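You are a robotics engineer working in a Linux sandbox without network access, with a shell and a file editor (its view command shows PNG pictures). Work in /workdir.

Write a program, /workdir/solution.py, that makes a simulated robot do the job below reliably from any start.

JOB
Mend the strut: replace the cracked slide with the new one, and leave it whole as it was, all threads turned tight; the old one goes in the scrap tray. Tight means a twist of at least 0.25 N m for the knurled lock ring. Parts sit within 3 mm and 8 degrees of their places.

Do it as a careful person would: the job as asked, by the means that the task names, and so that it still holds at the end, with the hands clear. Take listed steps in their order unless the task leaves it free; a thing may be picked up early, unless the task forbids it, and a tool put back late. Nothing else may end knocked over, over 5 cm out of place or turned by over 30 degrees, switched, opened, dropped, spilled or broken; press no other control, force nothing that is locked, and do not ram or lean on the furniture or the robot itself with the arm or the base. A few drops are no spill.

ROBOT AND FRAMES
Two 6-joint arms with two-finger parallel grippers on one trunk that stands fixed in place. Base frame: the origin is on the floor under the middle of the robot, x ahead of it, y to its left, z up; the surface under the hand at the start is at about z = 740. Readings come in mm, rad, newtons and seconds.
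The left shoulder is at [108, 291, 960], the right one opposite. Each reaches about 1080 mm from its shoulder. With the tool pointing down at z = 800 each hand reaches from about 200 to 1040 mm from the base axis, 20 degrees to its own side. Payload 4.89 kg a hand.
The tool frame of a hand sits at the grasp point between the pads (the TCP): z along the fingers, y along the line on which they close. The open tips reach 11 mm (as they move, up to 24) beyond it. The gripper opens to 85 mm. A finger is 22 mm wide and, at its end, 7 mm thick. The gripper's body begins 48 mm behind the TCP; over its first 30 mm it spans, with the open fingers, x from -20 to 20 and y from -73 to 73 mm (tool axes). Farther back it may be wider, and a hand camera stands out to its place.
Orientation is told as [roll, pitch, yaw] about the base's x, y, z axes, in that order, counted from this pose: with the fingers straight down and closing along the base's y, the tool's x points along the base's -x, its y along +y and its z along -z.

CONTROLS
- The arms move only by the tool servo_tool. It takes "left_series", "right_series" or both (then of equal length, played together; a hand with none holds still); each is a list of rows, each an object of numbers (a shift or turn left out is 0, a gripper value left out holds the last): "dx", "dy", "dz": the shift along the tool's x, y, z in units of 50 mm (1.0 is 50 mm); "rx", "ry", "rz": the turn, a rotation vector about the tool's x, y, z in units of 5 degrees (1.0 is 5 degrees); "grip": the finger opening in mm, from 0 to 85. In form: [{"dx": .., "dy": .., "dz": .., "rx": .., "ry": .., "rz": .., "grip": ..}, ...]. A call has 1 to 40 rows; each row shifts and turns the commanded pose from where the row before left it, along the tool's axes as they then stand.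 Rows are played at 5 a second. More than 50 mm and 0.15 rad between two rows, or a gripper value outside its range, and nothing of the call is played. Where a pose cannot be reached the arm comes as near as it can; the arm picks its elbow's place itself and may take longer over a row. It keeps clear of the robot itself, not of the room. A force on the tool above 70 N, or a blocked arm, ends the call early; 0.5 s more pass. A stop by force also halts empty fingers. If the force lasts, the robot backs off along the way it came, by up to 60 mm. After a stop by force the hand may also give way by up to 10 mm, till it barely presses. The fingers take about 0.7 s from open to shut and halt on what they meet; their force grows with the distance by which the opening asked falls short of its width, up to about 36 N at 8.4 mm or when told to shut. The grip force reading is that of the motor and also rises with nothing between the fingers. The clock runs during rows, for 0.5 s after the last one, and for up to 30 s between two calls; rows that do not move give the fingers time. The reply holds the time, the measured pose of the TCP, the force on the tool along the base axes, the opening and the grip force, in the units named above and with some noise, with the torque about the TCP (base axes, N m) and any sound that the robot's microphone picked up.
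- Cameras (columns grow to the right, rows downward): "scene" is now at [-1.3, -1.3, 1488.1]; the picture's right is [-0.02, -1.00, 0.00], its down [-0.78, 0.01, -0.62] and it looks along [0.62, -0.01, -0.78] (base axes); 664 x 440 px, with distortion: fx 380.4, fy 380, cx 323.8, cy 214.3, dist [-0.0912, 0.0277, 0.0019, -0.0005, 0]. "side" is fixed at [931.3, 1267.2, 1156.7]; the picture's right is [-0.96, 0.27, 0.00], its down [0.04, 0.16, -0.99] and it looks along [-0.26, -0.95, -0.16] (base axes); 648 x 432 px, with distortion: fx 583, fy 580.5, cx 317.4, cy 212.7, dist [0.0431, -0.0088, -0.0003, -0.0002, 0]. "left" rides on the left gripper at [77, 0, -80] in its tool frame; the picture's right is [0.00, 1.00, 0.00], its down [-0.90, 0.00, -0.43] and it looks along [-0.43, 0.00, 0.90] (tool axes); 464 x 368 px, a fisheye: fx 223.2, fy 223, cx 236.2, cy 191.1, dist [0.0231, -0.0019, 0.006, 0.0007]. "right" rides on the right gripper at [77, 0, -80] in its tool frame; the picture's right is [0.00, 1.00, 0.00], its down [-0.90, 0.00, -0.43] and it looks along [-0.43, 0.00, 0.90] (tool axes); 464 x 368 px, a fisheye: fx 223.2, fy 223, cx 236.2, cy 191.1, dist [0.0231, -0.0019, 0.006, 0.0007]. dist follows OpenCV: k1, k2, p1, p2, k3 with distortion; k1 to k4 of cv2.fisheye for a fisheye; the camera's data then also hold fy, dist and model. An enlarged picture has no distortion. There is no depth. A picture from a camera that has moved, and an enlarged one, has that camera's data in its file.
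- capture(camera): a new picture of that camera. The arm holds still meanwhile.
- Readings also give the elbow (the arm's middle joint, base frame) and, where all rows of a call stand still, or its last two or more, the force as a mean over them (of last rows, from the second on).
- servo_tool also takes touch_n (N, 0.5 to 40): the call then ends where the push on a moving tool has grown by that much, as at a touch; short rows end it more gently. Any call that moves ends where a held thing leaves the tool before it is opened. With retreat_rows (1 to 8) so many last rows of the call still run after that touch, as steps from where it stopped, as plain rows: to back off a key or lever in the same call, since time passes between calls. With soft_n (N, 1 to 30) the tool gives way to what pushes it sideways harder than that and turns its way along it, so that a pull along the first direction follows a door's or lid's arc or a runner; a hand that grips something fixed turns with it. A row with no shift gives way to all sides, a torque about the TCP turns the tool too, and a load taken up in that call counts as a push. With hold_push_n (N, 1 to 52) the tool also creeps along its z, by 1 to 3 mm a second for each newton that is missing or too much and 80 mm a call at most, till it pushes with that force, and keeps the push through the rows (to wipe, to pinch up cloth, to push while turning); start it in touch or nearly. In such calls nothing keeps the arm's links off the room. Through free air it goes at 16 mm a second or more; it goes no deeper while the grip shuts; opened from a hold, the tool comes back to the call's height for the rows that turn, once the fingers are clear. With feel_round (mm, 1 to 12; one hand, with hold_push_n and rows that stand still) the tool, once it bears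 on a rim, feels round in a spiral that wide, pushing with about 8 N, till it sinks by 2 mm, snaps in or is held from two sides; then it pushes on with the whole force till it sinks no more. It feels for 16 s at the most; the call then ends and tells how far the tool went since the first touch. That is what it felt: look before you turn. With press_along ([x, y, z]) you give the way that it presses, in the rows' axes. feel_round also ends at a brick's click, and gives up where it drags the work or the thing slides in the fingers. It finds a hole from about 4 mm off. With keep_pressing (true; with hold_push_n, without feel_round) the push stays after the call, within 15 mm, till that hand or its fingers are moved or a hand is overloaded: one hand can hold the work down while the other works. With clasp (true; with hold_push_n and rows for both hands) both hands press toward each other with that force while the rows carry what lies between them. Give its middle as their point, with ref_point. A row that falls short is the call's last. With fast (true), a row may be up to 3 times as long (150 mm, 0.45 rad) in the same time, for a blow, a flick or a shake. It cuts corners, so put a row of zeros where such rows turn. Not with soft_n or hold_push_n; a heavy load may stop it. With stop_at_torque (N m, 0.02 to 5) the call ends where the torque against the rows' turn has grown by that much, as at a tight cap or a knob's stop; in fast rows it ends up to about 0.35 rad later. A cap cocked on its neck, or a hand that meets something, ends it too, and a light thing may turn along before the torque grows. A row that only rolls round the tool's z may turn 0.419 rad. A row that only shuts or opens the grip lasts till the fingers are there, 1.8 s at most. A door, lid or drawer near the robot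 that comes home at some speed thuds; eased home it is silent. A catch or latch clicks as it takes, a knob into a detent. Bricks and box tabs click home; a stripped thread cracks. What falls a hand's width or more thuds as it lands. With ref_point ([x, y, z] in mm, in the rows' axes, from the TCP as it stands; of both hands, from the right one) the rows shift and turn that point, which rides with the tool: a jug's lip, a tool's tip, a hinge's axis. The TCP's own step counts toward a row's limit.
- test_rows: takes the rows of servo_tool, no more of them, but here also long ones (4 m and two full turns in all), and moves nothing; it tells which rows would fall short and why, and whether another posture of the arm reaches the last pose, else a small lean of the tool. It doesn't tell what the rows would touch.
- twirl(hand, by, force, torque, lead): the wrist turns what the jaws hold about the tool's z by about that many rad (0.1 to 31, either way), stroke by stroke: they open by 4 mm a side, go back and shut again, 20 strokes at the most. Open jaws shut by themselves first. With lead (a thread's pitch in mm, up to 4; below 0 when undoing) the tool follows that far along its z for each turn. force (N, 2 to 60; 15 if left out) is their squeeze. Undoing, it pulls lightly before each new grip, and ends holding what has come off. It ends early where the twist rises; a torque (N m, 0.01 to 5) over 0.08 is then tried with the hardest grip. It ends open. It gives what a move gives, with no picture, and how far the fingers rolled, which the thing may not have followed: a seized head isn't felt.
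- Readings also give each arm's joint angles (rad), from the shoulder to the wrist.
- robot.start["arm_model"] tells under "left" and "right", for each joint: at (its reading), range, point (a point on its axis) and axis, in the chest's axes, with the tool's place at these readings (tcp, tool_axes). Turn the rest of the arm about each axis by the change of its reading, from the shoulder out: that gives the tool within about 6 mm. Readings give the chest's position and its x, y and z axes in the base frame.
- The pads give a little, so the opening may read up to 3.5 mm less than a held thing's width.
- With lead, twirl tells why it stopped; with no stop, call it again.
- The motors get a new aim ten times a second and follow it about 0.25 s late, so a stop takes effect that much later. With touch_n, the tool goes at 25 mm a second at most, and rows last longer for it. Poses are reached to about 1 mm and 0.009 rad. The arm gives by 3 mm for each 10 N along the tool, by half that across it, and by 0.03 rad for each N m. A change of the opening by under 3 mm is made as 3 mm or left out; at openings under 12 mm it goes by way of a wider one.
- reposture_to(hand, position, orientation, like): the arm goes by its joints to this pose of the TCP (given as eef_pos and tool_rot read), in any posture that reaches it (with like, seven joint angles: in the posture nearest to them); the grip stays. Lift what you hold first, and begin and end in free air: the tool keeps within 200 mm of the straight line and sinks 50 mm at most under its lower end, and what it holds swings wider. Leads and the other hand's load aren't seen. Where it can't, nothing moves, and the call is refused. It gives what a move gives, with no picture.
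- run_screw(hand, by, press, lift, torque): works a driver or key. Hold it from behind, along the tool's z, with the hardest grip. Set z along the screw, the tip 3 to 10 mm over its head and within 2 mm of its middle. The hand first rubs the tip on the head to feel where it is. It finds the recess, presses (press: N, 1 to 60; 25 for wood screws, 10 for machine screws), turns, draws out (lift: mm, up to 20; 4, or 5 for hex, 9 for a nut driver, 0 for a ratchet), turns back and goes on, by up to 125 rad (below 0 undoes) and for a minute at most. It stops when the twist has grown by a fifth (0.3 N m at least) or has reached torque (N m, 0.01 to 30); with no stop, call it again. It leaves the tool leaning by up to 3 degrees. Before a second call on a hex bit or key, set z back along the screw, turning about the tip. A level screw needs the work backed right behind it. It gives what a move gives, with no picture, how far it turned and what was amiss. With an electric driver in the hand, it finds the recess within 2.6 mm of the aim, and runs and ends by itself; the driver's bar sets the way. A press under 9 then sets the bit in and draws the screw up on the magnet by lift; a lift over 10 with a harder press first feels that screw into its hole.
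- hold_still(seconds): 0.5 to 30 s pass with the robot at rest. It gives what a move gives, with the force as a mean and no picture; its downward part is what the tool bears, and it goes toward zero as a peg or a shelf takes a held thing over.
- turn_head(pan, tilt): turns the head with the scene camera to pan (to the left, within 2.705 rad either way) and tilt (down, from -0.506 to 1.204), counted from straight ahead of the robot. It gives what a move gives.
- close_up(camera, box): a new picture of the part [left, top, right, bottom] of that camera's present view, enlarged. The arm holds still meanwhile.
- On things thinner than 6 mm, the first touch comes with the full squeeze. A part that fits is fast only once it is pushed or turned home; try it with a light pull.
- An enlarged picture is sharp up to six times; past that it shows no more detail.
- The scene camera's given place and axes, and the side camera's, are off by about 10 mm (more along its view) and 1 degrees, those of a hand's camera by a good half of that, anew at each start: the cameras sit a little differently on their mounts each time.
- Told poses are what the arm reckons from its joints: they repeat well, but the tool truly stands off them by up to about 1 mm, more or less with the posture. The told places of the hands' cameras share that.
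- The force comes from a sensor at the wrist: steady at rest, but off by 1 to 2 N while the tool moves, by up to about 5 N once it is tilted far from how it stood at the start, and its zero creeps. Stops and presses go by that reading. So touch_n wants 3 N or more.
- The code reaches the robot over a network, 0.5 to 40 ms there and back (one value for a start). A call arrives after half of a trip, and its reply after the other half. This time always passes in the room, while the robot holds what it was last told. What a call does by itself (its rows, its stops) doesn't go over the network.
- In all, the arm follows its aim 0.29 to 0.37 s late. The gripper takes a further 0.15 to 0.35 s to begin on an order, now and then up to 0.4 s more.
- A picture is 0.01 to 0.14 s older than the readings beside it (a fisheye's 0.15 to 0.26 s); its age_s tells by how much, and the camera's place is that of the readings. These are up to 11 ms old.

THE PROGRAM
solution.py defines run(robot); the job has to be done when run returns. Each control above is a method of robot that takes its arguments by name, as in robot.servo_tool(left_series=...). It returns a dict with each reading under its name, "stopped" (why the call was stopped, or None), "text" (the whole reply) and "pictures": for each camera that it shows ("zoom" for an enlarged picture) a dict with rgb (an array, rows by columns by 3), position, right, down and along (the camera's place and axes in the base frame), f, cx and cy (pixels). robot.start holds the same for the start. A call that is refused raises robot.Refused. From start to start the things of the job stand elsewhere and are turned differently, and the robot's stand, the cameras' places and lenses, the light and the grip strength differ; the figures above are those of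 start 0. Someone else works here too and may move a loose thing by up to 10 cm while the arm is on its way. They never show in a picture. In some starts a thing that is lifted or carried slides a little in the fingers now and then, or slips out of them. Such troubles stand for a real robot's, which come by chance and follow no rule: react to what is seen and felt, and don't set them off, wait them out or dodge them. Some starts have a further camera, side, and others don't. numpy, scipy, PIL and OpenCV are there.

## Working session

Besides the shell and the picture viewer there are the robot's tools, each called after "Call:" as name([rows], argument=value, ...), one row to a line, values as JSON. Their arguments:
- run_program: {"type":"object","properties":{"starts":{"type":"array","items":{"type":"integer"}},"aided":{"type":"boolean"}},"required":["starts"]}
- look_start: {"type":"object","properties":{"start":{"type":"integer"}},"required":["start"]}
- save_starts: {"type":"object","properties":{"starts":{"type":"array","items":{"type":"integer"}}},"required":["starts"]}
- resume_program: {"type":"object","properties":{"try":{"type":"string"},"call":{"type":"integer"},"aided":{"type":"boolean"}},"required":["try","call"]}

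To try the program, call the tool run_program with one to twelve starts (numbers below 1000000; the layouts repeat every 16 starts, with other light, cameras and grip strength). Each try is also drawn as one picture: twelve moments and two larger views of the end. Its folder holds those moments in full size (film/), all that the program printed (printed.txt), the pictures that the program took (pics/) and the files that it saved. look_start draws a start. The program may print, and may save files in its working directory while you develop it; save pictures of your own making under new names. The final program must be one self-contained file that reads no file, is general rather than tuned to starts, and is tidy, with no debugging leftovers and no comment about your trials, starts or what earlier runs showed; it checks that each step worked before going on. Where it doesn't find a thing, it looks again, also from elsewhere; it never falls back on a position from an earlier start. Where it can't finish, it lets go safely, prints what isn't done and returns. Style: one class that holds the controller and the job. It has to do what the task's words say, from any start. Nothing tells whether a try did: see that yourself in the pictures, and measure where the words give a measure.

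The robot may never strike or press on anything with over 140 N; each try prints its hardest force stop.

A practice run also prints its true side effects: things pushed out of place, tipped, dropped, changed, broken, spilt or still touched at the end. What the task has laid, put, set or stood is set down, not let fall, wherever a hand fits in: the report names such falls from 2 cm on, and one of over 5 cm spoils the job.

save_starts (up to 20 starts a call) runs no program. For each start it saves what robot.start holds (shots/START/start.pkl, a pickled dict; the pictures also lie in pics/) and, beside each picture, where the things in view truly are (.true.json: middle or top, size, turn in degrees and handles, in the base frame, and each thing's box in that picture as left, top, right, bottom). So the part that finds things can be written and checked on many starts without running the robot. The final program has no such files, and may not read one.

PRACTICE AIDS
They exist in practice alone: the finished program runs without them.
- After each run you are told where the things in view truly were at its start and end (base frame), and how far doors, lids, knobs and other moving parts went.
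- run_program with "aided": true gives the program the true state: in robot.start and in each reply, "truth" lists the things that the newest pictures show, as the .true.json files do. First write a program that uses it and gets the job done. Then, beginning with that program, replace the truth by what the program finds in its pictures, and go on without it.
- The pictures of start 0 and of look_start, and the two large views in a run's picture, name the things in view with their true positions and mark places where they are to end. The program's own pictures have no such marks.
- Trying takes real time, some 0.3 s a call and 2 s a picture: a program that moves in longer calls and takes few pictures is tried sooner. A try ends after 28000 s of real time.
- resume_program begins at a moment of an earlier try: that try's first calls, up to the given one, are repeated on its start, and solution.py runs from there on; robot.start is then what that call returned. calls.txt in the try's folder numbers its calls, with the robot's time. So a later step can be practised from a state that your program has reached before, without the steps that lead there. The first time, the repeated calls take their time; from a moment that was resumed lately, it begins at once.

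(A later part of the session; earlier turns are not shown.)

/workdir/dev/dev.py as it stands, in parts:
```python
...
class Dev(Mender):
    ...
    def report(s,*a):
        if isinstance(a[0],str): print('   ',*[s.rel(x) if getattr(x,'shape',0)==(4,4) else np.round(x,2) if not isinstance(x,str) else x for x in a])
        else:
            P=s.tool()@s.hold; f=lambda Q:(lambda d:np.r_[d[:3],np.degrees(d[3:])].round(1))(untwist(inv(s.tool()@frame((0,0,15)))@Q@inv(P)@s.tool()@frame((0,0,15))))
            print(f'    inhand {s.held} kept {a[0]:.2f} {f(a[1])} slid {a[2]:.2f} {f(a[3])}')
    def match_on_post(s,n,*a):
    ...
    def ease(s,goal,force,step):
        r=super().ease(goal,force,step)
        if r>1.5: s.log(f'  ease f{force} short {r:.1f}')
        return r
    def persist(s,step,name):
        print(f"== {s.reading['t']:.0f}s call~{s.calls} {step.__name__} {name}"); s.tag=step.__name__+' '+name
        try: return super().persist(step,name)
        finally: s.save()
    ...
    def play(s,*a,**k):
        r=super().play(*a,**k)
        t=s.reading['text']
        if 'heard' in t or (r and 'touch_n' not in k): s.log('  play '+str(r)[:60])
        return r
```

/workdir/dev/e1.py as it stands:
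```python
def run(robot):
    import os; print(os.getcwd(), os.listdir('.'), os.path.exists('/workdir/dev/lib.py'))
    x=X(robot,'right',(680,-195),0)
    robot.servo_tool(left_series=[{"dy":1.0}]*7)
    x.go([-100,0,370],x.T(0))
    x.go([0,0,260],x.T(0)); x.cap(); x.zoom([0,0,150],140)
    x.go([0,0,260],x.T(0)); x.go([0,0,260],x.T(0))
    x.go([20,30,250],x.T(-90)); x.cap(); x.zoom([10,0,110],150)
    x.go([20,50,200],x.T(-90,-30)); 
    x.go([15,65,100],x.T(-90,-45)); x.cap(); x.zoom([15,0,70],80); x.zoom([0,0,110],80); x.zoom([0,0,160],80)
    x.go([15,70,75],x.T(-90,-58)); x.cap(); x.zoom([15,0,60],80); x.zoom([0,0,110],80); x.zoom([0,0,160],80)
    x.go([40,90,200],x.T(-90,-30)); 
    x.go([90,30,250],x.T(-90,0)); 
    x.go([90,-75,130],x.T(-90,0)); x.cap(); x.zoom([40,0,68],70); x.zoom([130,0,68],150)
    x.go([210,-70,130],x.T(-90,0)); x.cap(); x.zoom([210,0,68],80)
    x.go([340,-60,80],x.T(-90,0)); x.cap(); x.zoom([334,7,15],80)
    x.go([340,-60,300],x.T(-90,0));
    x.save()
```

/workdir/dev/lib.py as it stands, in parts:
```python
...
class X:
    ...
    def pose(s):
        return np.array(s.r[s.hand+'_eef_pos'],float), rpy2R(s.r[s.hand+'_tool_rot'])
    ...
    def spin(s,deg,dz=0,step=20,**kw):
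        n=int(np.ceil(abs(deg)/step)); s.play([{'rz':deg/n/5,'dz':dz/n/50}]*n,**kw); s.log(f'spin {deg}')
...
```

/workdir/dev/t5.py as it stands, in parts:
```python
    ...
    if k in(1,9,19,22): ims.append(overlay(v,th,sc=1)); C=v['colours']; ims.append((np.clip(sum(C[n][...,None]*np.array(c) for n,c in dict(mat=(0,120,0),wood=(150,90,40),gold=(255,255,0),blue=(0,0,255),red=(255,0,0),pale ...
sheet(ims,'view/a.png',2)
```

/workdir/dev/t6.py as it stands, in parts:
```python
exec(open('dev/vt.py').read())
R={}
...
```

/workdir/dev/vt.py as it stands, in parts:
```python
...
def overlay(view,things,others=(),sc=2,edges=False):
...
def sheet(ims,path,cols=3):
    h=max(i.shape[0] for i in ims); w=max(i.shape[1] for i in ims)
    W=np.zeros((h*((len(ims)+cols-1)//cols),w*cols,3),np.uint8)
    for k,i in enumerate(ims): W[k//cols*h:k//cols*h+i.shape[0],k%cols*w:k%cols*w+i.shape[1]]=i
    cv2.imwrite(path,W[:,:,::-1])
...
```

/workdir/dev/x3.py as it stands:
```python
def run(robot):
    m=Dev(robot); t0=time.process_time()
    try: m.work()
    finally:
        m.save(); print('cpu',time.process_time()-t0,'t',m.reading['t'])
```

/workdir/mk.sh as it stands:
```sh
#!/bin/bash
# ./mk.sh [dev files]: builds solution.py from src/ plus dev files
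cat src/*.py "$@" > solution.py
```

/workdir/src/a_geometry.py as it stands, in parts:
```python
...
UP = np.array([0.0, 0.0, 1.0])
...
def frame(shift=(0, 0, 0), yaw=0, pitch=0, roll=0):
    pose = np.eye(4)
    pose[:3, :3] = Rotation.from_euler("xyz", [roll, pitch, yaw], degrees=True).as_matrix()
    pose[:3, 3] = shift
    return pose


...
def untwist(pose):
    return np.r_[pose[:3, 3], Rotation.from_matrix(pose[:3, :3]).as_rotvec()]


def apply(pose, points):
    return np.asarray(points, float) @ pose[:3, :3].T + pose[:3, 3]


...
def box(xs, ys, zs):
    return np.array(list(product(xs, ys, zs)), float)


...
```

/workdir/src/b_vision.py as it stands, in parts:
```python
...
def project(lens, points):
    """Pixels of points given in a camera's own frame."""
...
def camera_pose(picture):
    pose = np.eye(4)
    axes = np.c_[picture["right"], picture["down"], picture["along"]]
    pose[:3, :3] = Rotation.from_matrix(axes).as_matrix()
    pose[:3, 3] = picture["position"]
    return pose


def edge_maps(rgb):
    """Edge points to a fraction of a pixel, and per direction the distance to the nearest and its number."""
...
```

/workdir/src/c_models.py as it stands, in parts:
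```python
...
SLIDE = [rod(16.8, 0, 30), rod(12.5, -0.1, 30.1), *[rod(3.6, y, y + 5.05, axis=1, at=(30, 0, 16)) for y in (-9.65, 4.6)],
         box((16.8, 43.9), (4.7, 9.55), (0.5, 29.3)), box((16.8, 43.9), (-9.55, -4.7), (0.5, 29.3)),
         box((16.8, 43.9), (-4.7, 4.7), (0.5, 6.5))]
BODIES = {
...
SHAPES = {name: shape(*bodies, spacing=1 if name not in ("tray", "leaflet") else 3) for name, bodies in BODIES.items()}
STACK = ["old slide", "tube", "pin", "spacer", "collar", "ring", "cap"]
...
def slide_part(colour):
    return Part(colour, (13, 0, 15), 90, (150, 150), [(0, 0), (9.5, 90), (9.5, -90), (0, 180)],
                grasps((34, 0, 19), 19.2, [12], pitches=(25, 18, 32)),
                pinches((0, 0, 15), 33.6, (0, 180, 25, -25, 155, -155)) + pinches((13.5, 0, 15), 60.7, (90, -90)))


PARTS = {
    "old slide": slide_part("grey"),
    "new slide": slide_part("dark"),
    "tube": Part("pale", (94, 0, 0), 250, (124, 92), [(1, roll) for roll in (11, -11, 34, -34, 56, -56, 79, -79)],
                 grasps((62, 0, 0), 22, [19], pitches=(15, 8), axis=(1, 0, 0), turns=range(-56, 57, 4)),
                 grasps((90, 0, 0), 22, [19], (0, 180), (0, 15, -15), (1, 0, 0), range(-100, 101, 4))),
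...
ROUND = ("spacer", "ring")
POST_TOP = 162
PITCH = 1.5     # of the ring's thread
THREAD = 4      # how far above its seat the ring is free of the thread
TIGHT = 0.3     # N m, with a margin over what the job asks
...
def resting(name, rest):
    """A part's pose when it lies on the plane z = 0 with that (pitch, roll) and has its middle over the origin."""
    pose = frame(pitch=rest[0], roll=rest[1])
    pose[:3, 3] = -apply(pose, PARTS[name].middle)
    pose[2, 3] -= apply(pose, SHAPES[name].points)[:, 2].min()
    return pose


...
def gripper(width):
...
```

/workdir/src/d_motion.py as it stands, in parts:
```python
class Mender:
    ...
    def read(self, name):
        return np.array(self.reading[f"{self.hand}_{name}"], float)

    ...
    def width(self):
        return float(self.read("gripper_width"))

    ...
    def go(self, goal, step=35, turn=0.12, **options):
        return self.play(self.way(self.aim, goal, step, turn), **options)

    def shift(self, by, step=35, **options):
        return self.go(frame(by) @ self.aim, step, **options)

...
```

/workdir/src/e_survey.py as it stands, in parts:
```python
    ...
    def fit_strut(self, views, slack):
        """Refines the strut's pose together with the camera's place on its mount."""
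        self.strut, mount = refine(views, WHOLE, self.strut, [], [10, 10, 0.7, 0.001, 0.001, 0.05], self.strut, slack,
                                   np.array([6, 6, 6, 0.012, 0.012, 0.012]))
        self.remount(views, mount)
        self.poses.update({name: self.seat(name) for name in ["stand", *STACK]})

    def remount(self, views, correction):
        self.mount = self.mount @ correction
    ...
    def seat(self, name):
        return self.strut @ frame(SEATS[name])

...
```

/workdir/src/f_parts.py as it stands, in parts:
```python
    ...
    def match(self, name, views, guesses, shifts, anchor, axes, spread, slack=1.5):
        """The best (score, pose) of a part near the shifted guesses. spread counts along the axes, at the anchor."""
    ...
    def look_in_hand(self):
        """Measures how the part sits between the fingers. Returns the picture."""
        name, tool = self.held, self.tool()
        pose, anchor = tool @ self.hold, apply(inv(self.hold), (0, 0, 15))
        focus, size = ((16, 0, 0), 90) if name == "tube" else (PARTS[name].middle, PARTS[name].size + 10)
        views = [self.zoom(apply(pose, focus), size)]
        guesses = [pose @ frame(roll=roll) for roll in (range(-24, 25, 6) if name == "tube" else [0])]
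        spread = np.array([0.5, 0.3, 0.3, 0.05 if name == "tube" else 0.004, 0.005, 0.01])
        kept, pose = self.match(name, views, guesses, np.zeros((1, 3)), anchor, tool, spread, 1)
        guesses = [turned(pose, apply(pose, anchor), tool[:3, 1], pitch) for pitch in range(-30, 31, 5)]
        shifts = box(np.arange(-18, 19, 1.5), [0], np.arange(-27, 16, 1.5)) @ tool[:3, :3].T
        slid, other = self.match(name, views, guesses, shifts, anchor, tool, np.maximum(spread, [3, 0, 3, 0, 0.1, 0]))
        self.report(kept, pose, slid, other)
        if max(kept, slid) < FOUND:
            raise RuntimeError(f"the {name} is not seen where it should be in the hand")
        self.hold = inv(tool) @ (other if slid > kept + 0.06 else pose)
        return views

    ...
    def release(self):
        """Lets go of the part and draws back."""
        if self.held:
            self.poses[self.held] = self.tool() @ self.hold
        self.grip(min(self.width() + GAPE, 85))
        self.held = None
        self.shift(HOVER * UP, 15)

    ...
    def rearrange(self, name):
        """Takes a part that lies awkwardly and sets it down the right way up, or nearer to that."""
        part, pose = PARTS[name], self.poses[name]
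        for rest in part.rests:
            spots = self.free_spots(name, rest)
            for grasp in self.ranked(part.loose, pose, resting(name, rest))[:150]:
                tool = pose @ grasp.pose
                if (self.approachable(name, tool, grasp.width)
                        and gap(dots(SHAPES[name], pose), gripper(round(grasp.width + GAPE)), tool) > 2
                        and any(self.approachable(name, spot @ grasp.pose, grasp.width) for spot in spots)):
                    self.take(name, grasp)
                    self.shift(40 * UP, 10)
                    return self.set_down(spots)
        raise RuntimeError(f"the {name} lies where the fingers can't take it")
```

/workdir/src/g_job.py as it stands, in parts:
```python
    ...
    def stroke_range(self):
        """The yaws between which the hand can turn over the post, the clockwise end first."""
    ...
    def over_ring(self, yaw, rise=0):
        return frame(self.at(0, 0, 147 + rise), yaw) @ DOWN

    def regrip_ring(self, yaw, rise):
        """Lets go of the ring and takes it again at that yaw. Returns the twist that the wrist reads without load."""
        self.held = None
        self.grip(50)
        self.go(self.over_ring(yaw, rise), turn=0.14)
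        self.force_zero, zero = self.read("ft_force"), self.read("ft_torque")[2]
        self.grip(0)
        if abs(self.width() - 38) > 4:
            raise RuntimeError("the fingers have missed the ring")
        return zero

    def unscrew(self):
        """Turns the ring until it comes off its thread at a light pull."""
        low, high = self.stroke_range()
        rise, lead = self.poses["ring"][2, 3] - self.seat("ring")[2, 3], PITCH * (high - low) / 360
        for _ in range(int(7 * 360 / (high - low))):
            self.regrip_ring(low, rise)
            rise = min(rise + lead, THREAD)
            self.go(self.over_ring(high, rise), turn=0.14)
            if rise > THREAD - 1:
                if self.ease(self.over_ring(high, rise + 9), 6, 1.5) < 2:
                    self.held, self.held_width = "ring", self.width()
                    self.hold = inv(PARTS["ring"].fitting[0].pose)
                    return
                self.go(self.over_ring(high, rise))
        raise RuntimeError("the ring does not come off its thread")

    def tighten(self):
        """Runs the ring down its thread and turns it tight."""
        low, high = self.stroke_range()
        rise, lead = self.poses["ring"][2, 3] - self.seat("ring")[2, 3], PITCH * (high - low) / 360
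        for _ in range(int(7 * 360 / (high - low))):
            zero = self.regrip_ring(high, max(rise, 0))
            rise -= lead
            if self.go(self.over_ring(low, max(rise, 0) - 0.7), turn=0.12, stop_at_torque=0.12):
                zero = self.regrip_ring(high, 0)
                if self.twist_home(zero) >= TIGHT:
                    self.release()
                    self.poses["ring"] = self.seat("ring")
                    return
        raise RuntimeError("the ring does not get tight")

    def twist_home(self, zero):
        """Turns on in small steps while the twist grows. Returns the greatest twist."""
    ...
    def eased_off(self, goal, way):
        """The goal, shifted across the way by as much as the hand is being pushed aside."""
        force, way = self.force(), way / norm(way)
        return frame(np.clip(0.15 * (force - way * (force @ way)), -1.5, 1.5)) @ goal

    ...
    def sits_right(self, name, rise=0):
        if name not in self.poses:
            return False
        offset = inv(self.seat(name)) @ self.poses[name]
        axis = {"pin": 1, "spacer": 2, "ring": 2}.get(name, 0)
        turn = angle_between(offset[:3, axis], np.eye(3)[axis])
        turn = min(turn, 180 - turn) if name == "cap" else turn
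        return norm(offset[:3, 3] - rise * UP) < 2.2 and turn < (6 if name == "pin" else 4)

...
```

```bash
cd /workdir
head -95 runs/019_start9/printed.txt | cut -c1-165
```

```text
    loose new slide 0.79 [401.9 106.6  30.3] [165.6  -0.  179.3] err [-0.2  0.2 -0.6] -0 tilt 0
== 60s call~0 remove cap
    post cap 0.66 [ -0.5   0.1 141.3] [-0.4 -0.1  0.1] err [-0.6  0.2  0.1] -0 tilt 0
81.0   play None: p [ -1.   -0.3 195.2] [-0.4 -0.1  0.2] F [ 0.4 -0.2 -0.2] Mz -0.03 w 30.4 heard: pop
    inhand cap kept 0.55 [ 0.3  0.6  0.2  0.1 -0.1  0.1] slid 0.64 [-1.4  0.5  2.3  0.2 -1.4 -0.1]
92.7   ease f3 short 3.8: p [-63.4 159.6  31.8] [0.2 1.3 0.3] F [-0.2  0.1  0.7] Mz -0.02 w 30.4 
== 96s call~0 remove ring
    post ring 0.67 [ -0.2   0.1 118.8] [ 0.  0. -0.] err [-0.2  0.2 -0.4] 0 tilt 0
166.3   ease f6 short 10.9: p [  0.8   0.2 149.1] [60.3 -0.1  0.2] F [ 0.2 -1.1  0.1] Mz -0.06 w 35.9 
189.0   ease f6 short 7.7: p [  0.2  -0.4 152.3] [60.7 -0.1 -0.2] F [ 2.6 -3.3  1.3] Mz -0.07 w 37.2 
211.3   ease f6 short 2.3: p [  0.2   0.9 157.7] [60.5 -0.3  0.2] F [ 0.3 -0.4 -1. ] Mz -0.03 w 38.0 
233.8   ease f6 short 8.1: p [ -0.3  -0.4 151.9] [60.  -0.   0.1] F [ 0.8 -0.3  0.5] Mz -0.02 w 38.0 
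    inhand ring kept 0.62 [-0.2  0.1 -0.2  0.  -0.1 -0. ] slid 0.65 [ 0.8  0.3 -1.5  0.  -0.1 -0. ]
269.3   ease f3 short 4.1: p [ 40.1 152.4  29. ] [-0.2  0.3  0.2] F [-1.   0.4  0.4] Mz -0.03 w 37.6 
== 273s call~0 remove collar
    post collar 0.72 [ -0.3   0.  104.8] [-0.2  0.1  0. ] err [-0.7  0.2 -0.4] -0 tilt 0
    inhand collar kept 0.63 [ 0.3  0.1 -0.1 -0.  -0.1 -0.2] slid 0.66 [ 0.8  0.2 -0.6 -0.  -0.4 -0.2]
298.9   ease f3 short 5.0: p [120.  151.5  26.4] [-0.1  0.2 -0.2] F [-0.3  0.6  0.3] Mz -0.02 w 30.4 
== 302s call~0 remove spacer
    post spacer 0.85 [ 0.2  0.5 83. ] [ 0. -0.  0.] err [-0.4  1.3 -0.2] 0 tilt 1
    inhand spacer kept 0.64 [-0.2  0.3  0.  -0.  -0.   0. ] slid 0.66 [-3.7  0.1  5.1 -0.1  3.   0. ]
329.1   ease f3 short 5.2: p [-92.3  99.8  37.2] [ 0.   0.1 -0.1] F [-0.8 -1.1  0.8] Mz -0.01 w 28.3 
== 332s call~0 remove pin
    loose pin 0.64 [29.6  0.8 68.1] [-0.6 -0.8 -0.5] err [-0.6  1.  -0.2] -2 tilt 94
    inhand pin kept 0.37 [-0.3 -0.1 -0.1 -0.  -0.  -0. ] slid 0.40 [-13.    0.    1.1  -0.   30.    0.1]
357.0   ease f3 short 6.7: p [-29.3 124.2  30.2] [-89.8 -15.2  -0.2] F [ 0.6 -0.4  1. ] Mz -0.05 w 15.2 
== 360s call~0 remove tube
    loose tube 0.48 [29.7  1.6 68.8] [-0.6  0.1  0.1] err [-0.6  0.8 -0.4] 0 tilt 0
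    inhand tube kept 0.37 [-0.1  0.1 -0.  -0.7 -0.   0.1] slid 0.40 [-0.1 -0.1  1.5 -1.2 -1.5 -0.2]
386.5   ease f3 short 4.3: p [96.9 88.5 33. ] [ 2.8 15.5 10.5] F [0.7 1.3 0.8] Mz 0.07 w 22.0 
== 390s call~0 scrap old slide
    post old slide 0.73 [ 0.2  0.5 53.4] [ 1.   0.1 -0.1] err [-0.1  0.9  0.1] 0 tilt 0
    inhand old slide kept 0.67 [ 0.3  0.4  0.1  0.  -0.  -0.2] slid 0.68 [ 0.3  0.5  0.1 -0.  -0.2 -0.4]
424.8   ease f3 short 5.4: p [-284.    16.3   35.9] [-0.1 25.  -0.1] F [0.1 1.1 1.6] Mz 0.06 w 19.2 
    loose old slide 0.78 [-322.9   17.     5. ] [-0.   0.  -0.1] err [-0.1  0.5 -0.5] -0 tilt 0
== 435s call~0 install new slide
    loose new slide 0.70 [401.6 107.   30.3] [165.4   0.6 179.9] err [-0.4  0.5 -0.8] -1 tilt 0
    inhand new slide kept 0.40 [-0.7  0.2 -0.3  0.   0.1 -0.2] slid 0.63 [-2.3  0.1 -0.7  0.   0.3  0.1]
468.7   ease f3 short 4.7: p [192.9 164.3  27.7] [102.4  52.4  15.3] F [-0.4 -0.4  2.1] Mz 0.02 w 61.2 
    loose new slide 0.54 [176.5 165.1  17.4] [-0.2  9.  90.2] err [ 0.5  0.4 -1. ] -1 tilt 90
    inhand new slide kept 0.53 [ 0.1 -0.8  0.1  0.1 -0.  -0.2] slid 0.61 [-0.1 -1.1  0.4  0.1 -0.3 -0.2]
499.6   ease f3 short 4.5: p [195.1 147.8  35. ] [-90.8   5.7  -9.3] F [0.2 0.4 1.7] Mz 0.01 w 60.4 
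    loose new slide 0.58 [178.1 165.1  17.1] [ 0.   9.1 90.2] err [ 0.1 -0.4 -1.3] -1 tilt 90
    inhand new slide kept 0.51 [ 0.3 -0.9  0.1  0.  -0.  -0. ] slid 0.55 [ 0.1 -1.2  0.2  0.  -0.1  0. ]
525.3   ease f3 short 4.7: p [194.3 147.   34.8] [-91.2   5.9  -9.6] F [0.  0.1 1.5] Mz -0.01 w 60.4 
    loose new slide 0.57 [177.4 164.8  17. ] [ 0.1  8.9 90.1] err [ 0.1  0.1 -1.3] -1 tilt 90
    inhand new slide kept 0.57 [ 0.1 -0.8 -0.1  0.  -0.   0.1] slid 0.62 [ 0.2 -1.1 -0.2  0.  -0.1  0.1]
550.9   ease f3 short 4.4: p [195.3 148.   34.8] [-90.7   5.8  -9.7] F [-0.1  0.5  1.8] Mz 0.0 w 60.4 
new slide: the new slide can't be brought into a good grasp
    loose new slide 0.54 [177.8 164.7  17.2] [ 0.2  8.9 90.1] err [-0.2  0.8 -1.1] -1 tilt 90
    inhand new slide kept 0.50 [ 0.3 -0.8  0.1  0.1 -0.1 -0.2] slid 0.57 [ 0.  -1.2  0.5  0.1 -0.4 -0.2]
581.7   ease f3 short 4.2: p [195.2 147.6  34.7] [-91.2   6.2  -9.2] F [-0.7  0.6  1.6] Mz 0.0 w 60.8 
    loose new slide 0.57 [178.4 164.7  17.1] [-0.1  9.  90.2] err [-0.4  0.  -1.3] -1 tilt 90
    inhand new slide kept 0.51 [ 0.3 -0.8  0.1  0.  -0.   0.2] slid 0.62 [ 0.  -1.2  0.5  0.  -0.2  0.3]
607.2   ease f3 short 4.6: p [195.4 147.8  35.4] [-90.9   5.8  -9.7] F [ 0.4 -0.2  0.8] Mz 0.01 w 60.4 
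    loose new slide 0.59 [178.2 165.3  17.1] [-0.   8.9 90.1] err [-0.6  0.6 -1.2] -1 tilt 90
    inhand new slide kept 0.58 [ 0.1 -0.7  0.   0.1 -0.  -0.1] slid 0.62 [ 0.1 -0.9  0.1  0.1 -0.1 -0.1]
632.5   ease f3 short 4.8: p [195.4 147.6  35. ] [-90.9   5.8  -9.7] F [0.8 0.2 0.9] Mz 0.01 w 60.4 
    loose new slide 0.59 [178.3 164.9  17.1] [-0.   8.8 90.1] err [-0.5  0.2 -1.1] -1 tilt 90
    inhand new slide kept 0.51 [ 0.  -0.8 -0.   0.1 -0.   0. ] slid 0.59 [-0.1 -1.2  0.1  0.1 -0.2  0.1]
657.9   ease f3 short 4.8: p [194.9 147.6  35.3] [-91.2   5.8  -9.3] F [-1.1  0.1  0.9] Mz -0.02 w 60.4 
new slide: the new slide can't be brought into a good grasp
    loose new slide 0.57 [178.  164.8  17.2] [-0.   9.  90.1] err [-0.1  0.8 -1.2] -1 tilt 90
    inhand new slide kept 0.50 [ 0.2 -0.9 -0.   0.  -0.   0.1] slid 0.59 [ 0.3 -1.2 -0.1  0.  -0.1  0.1]
689.0   ease f3 short 4.7: p [195.2 146.9  34.8] [-91.2   6.6  -9.4] F [ 0.1 -0.   1.2] Mz -0.01 w 60.4 
    loose new slide 0.62 [178.1 164.3  16.9] [ 0.2  8.8 90.2] err [ 0.1  0.4 -1.5] -1 tilt 90
    inhand new slide kept 0.54 [ 0.2 -0.8 -0.   0.1 -0.  -0.1] slid 0.62 [ 0.2 -1.1 -0.1  0.1 -0.3 -0.1]
714.3   ease f3 short 4.7: p [194.6 148.3  35.1] [-91.3   5.9  -9.6] F [0.1 0.2 0.6] Mz -0.01 w 60.4 
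    loose new slide 0.57 [177.6 165.2  17.1] [-0.4  9.  90.2] err [ 0.2  0.4 -1.3] -0 tilt 90
    inhand new slide kept 0.51 [ 0.4 -0.9  0.1  0.  -0.   0. ] slid 0.59 [ 0.3 -1.3  0.2  0.1 -0.1  0.1]
740.2   ease f3 short 4.9: p [195.4 147.5  34.9] [-90.9   6.2  -9.6] F [ 0.1 -0.   1.2] Mz -0.02 w 60.4 
    loose new slide 0.58 [178.  164.6  17.1] [-0.2  9.  90.1] err [-0.1  0.5 -1.3] -1 tilt 90
    inhand new slide kept 0.50 [ 0.3 -0.9  0.   0.1  0.  -0.1] slid 0.59 [ 0.2 -1.3  0.1  0.1 -0.   0. ]
765.3   ease f3 short 4.8: p [195.4 147.8  35.4] [-90.8   5.9  -9.5] F [ 0.3 -0.3  1.3] Mz -0.01 w 60.4 
new slide: the new slide can't be brought into a good grasp
    loose new slide 0.59 [178.5 164.9  17.2] [-0.1  9.  90.1] err [-0.3  0.2 -1.1] -1 tilt 90
    inhand new slide kept 0.53 [ 0.3 -0.7  0.   0.  -0.  -0. ] slid 0.57 [ 0.1 -0.9  0.3  0.1 -0.2  0. ]
796.1   ease f3 short 5.0: p [195.  147.3  34.9] [-91.2   5.9  -9.5] F [ 0.1 -0.5  1.5] Mz -0.01 w 60.4 
    loose new slide 0.61 [177.9 164.2  17. ] [-0.1  8.8 90.2] err [-0.2  0.2 -1.3] -1 tilt 90
    inhand new slide kept 0.51 [ 0.6 -0.8  0.1  0.  -0.   0. ] slid 0.60 [ 0.4 -1.2  0.4  0.1 -0.1  0.1]
821.8   ease f3 short 4.8: p [195.8 147.6  35.5] [-91.1   6.1  -9.7] F [ 0.1 -0.6  1.4] Mz -0.01 w 60.4 
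    loose new slide 0.55 [178.4 165.1  17.2] [ 0.2  9.  90.1] err [-0.3  0.5 -1.2] -1 tilt 90
    inhand new slide kept 0.51 [ 0.3 -0.7  0.1  0.  -0.  -0.1] slid 0.55 [ 0.1 -0.9  0.5  0.1 -0.2 -0.1]
847.2   ease f3 short 4.8: p [194.7 147.   35.1] [-91.2   5.8  -9.2] F [ 0.2 -0.4  0.9] Mz -0.01 w 60.8 
    loose new slide 0.56 [177.9 163.9  17. ] [ 0.2  9.2 90.2] err [-0.2 -0.1 -1.4] -1 tilt 90
    inhand new slide kept 0.51 [ 0.3 -0.9  0.   0.  -0.1  0.1] slid 0.58 [ 0.3 -1.2  0.1  0.  -0.3  0.1]
872.6   ease f3 short 4.3: p [194.5 147.4  34.2] [-91.1   6.6  -9.7] F [ 0.6 -0.1  0.9] Mz 0.02 w 60.8 
new slide: the new slide can't be brought into a good grasp
    loose new slide 0.53 [177.9 164.5  17. ] [ 0.3  9.2 90.2] err [-0.1  0.6 -1.4] -1 tilt 90
    inhand new slide kept 0.47 [ 0.4 -0.9  0.   0.1 -0.  -0.3] slid 0.56 [ 0.4 -1.3  0.   0.1 -0.3 -0.2]
903.4   ease f3 short 4.7: p [195.1 146.7  34.8] [-91.2   6.1  -9.2] F [ 0.7 -0.   1.1] Mz 0.0 w 60.4 
    loose new slide 0.58 [178.1 164.5  17. ] [-0.2  9.1 90.2] err [ 0.   0.5 -1.4] -1 tilt 90
    inhand new slide kept 0.49 [ 0.2 -0.9  0.   0.  -0.   0.2] slid 0.60 [ 0.1 -1.3  0.2  0.  -0.1  0.3]
929.3   ease f3 short 4.5: p [195.  146.7  34.5] [-90.9   5.9  -9.8] F [0.  0.3 2. ] Mz 0.0 w 60.4 
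    loose new slide 0.57 [177.7 164.5  17.2] [ 0.   9.  90.2] err [-0.4  0.6 -1.2] -1 tilt 90
```

```bash
cd /workdir; cat > dev/t7.py <<'E'
exec(open('dev/vt.py').read())
V=pickle.load(open(f'runs/{sys.argv[1]}/views.pkl','rb'))
def mk(p):
    v=dict(p); v['pose']=camera_pose(p)@p['mount']; v['edges']=edge_maps(p['rgb']); v['hand']=[(gripper(round(p['width'])),p['tool'])]; return v
if len(sys.argv)<3:
    print([(i,v['tag'][:3]+v['tag'][-5:],'H' if v['held'] else '') for i,v in enumerate(V)][:int(200)])
else:
    ims=[]
    for i in map(int,sys.argv[2].split(',')):
        v=mk(V[i]); th=[(SHAPES[n],P) for n,P in v['poses'].items() if n!=v['held'] and n!='leaflet']
        if v['held']: th.append((SHAPES[v['held']],v['tool']@v['hold']))
        im=overlay(v,th,sc=1) if len(sys.argv)<4 else v['rgb'].copy()
        cv2.putText(im,f"{i} {v['tag']}",(4,14),0,.5,(255,255,0),1); ims.append(im)
    sheet(ims,'view/a.png',4 if len(ims)>4 else len(ims))
E
python3 - <<'E'
import pickle
V=pickle.load(open('/workdir/runs/019_start9/views.pkl','rb'))
print([(i,v['tag']) for i,v in enumerate(V) if v['held']][:10])
E
python3 dev/t7.py 019_start9 15,18,21,24,27,30,34,26
```

```text
[(15, 'remove cap'), (18, 'remove ring'), (21, 'remove collar'), (24, 'remove spacer'), (27, 'remove pin'), (30, 'remove tube'), (33, 'scrap old slide'), (34, 'scrap old slide'), (40, 'install new slide'), (43, 'install new slide')]
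```

View /workdir/view/a.png

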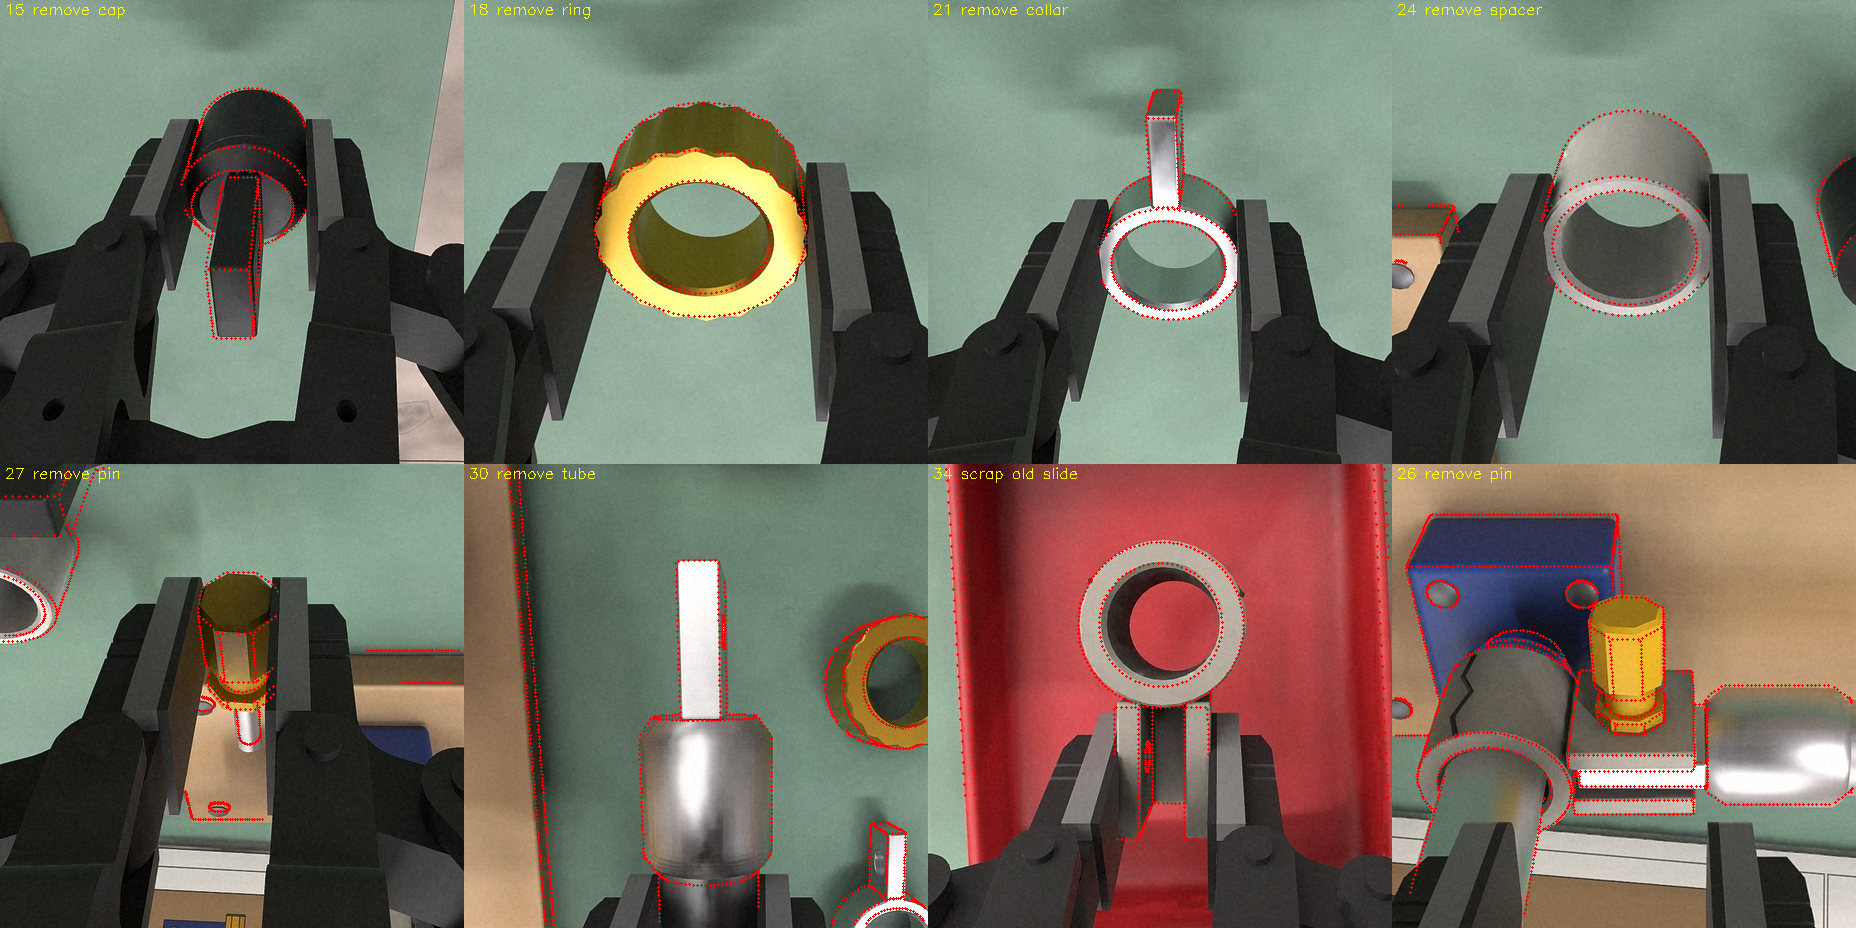

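```bash
cd /workdir; cat > dev/sub.py <<'E'
import glob
def sub(old,new,count=1):
    hits=[f for f in sorted(glob.glob('/workdir/src/*.py')) if old in open(f).read()]
    assert len(hits)==1,(old[:60],hits)
    s=open(hits[0]).read(); assert count==0 or s.count(old)==count,(old[:60],s.count(old))
    open(hits[0],'w').write(s.replace(old,new))
def redef(name,new):
    """replace a whole def (method or function) by new text"""
    import re
    for f in sorted(glob.glob('/workdir/src/*.py')):
        L=open(f).read().split('\n')
        for i,l in enumerate(L):
            m=re.match(r'( *)def '+name+r'\(',l)
            if m and len(m[1])==len(new.lstrip('\n'))-len(new.lstrip()) or (m and not new.strip()):
                j=i+1
                while j<len(L) and (not L[j].strip() or len(L[j])-len(L[j].lstrip())>len(m[1])): j+=1
                k=j
                while not L[k-1].strip(): k-=1
                L[i:(k if new.strip() else j)]=new.strip('\n').split('\n') if new.strip() else []
                open(f,'w').write('\n'.join(L)); return
    raise KeyError(name)
E
python3 - <<'E'
import sys; sys.path.insert(0,'/workdir/dev')
from sub import *
sub('''box((16.8, 43.9), (4.7, 9.55), (0.5, 29.3)), box((16.8, 43.9), (-9.55, -4.7), (0.5, 29.3)),
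         box((16.8, 43.9), (-4.7, 4.7), (0.5, 6.5))]''','''box((16.8, 43.9), (4.7, 9.55), (0.5, 29.3)), box((16.8, 43.9), (-9.55, -4.7), (0.5, 29.3)),
         box((16.8, 44), (-9.4, 9.4), (0.4, 6.5))]''')
sub("[(0, 0), (9.5, 90), (9.5, -90), (0, 180)]","[(0, 0), (9.5, 90), (9.5, -90)]")
sub('''        self.poses.update({name: self.seat(name) for name in ["stand", *STACK]})
''','''        self.poses.update({name: self.seat(name) for name in ["stand", *STACK]})
        self.poses["pin"] = self.seat("pin") @ SAG
''')
sub('''POST_TOP = 162
''','''SAG = frame(roll=-3.5)  # of the pin in its holes
POST_TOP = 162
''')
sub('''        self.hold = inv(tool) @ (other if slid > kept + 0.06 else pose)
''','''        points = SHAPES[name].points[::10]
        points = points[norm(points - focus, axis=1) < size / 2]
        pixels = [project(views[0], apply(inv(views[0]["pose"]) @ guess, points)) for guess in (pose, other)]
        moved = norm(pixels[1] - pixels[0], axis=1).mean() * size / len(views[0]["rgb"])
        self.report("moved", moved)
        self.hold = inv(tool) @ (other if slid > kept + 0.06 and moved > 0.9 else pose)
''')
sub('''    def shift(self, by''','''    def spin(self, goal, step, **options):
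        """Turns the hand about its own axis in steps of that many rad, and then settles at the goal."""
        way = self.way(self.aim, goal, turn=step)
        angles = np.cumsum([untwist(inv(a) @ b)[5] for a, b in zip([self.aim, *way], way)])
        return self.play([*[self.aim @ frame(yaw=np.degrees(angle)) for angle in angles], goal], rest=1, **options)

    def shift(self, by''')
sub("self.go(self.over_ring(yaw, rise), turn=0.14)\n        self.force_zero","self.spin(self.over_ring(yaw, rise), 0.4)\n        self.force_zero")
redef('unscrew','''
    def unscrew(self):
        """Turns the ring until it comes off its thread at a light pull."""
        low, high = self.stroke_range()
        rise, lead = self.poses["ring"][2, 3] - self.seat("ring")[2, 3], PITCH * (high - low) / 360
        rise = rise * (rise > 2)
        for _ in range(int(8 * 360 / (high - low))):
            self.regrip_ring(low, rise)
            rise = min(rise + lead, THREAD)
            self.spin(self.over_ring(high, rise), 0.3)
            if rise == THREAD:
                if self.ease(self.eased_off(self.over_ring(high, rise + 10), UP), 11, 1.5) < 4:
                    self.held, self.held_width = "ring", self.width()
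                    self.hold = inv(PARTS["ring"].fitting[0].pose)
                    return
                self.go(self.over_ring(high, rise))
        raise RuntimeError("the ring does not come off its thread")
''')
redef('tighten','''
    def tighten(self):
        """Runs the ring down its thread and turns it tight."""
        low, high = self.stroke_range()
        rise, lead = self.poses["ring"][2, 3] - self.seat("ring")[2, 3], PITCH * (high - low) / 360
        for _ in range(int(8 * 360 / (high - low))):
            self.regrip_ring(high, rise)
            rise = max(rise - lead, 0)
            self.go(self.over_ring(high, rise - 0.5), rest=0)
            if self.spin(self.over_ring(low, rise - 0.5), 0.25 if rise > 1.5 else 0.12, stop_at_torque=0.12):
                if self.twist_home(self.regrip_ring(high, 0)) >= TIGHT:
                    self.release()
                    self.poses["ring"] = self.seat("ring")
                    return
        raise RuntimeError("the ring does not get tight")
''')
sub('''        for rest in part.rests:
            spots''','''        present = np.argmax([resting(name, rest)[2, :3] @ pose[2, :3] for rest in part.rests])
        for rest in part.rests[:max(present + (pose[2, 2] < -0.8) * 2, 1)]:
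            spots''')
sub("return norm(offset[:3, 3] - rise * UP) < 2.2","return norm(offset[:3, 3] - rise * UP) < 2.6")
s=open('/workdir/dev/dev.py').read()
s=s.replace('''        try: return super().persist(step,name)''','''        s.states.append(dict(t=s.reading['t'],step=s.tag,hand=s.hand,strut=s.strut,mount=s.mount,gain=s.gain,lens=dict(s.lens,rgb=np.zeros(s.lens['rgb'].shape,np.uint8)),poses=dict(s.poses),room=s.room.astype(np.uint8),aim=s.aim)); pickle.dump(s.states,open('states.pkl','wb'))
        try: return super().persist(step,name)''').replace("    calls=0\n","    states=[]\n    def restore(s,blob):\n        import zlib,base64\n        d=pickle.loads(zlib.decompress(base64.b64decode(blob))); d.pop('t'); d.pop('step'); s.__dict__.update(d)\n").replace("call~{s.calls} ","")
s=s.replace('''        if isinstance(a[0],str): print(''','''        if a[0] is 'moved' or (isinstance(a[0],str) and a[0]=='moved'): print(f' moved {a[1]:.1f}')
        elif isinstance(a[0],str): print(''').replace("a[0] is 'moved' or ","").replace("{f(a[3])}')","{f(a[3])}',end='')")
open('/workdir/dev/dev.py','w').write(s)
E
cat > dev/resume.py <<'E'
# usage: python3 dev/resume.py RUN "step name"  -> writes dev/state.py (BLOB), prints call number
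import sys,pickle,zlib,base64,re
S=pickle.load(open(f'/workdir/runs/{sys.argv[1]}/states.pkl','rb')); d=[x for x in S if x['step']==sys.argv[2]][int(sys.argv[3]) if len(sys.argv)>3 else 0]
open('/workdir/dev/state.py','w').write('BLOB=%r\n'%base64.b64encode(zlib.compress(pickle.dumps(d,4))).decode())
L=open(f'/workdir/runs/{sys.argv[1]}/calls.txt').read().split('\n')
print(d['t'],[l[:60] for l in L if any(abs(float(x)-d['t'])<0.11 for x in re.findall(r'(\d+\.\d+) s',l))])
E
head -4 runs/019_start9/calls.txt; ./mk.sh dev/dev.py dev/x3.py; python3 -c "import solution"
```

```text
1 4.1 s servo_tool
2 4.1 s capture
3 9.5 s servo_tool
4 9.5 s capture
```

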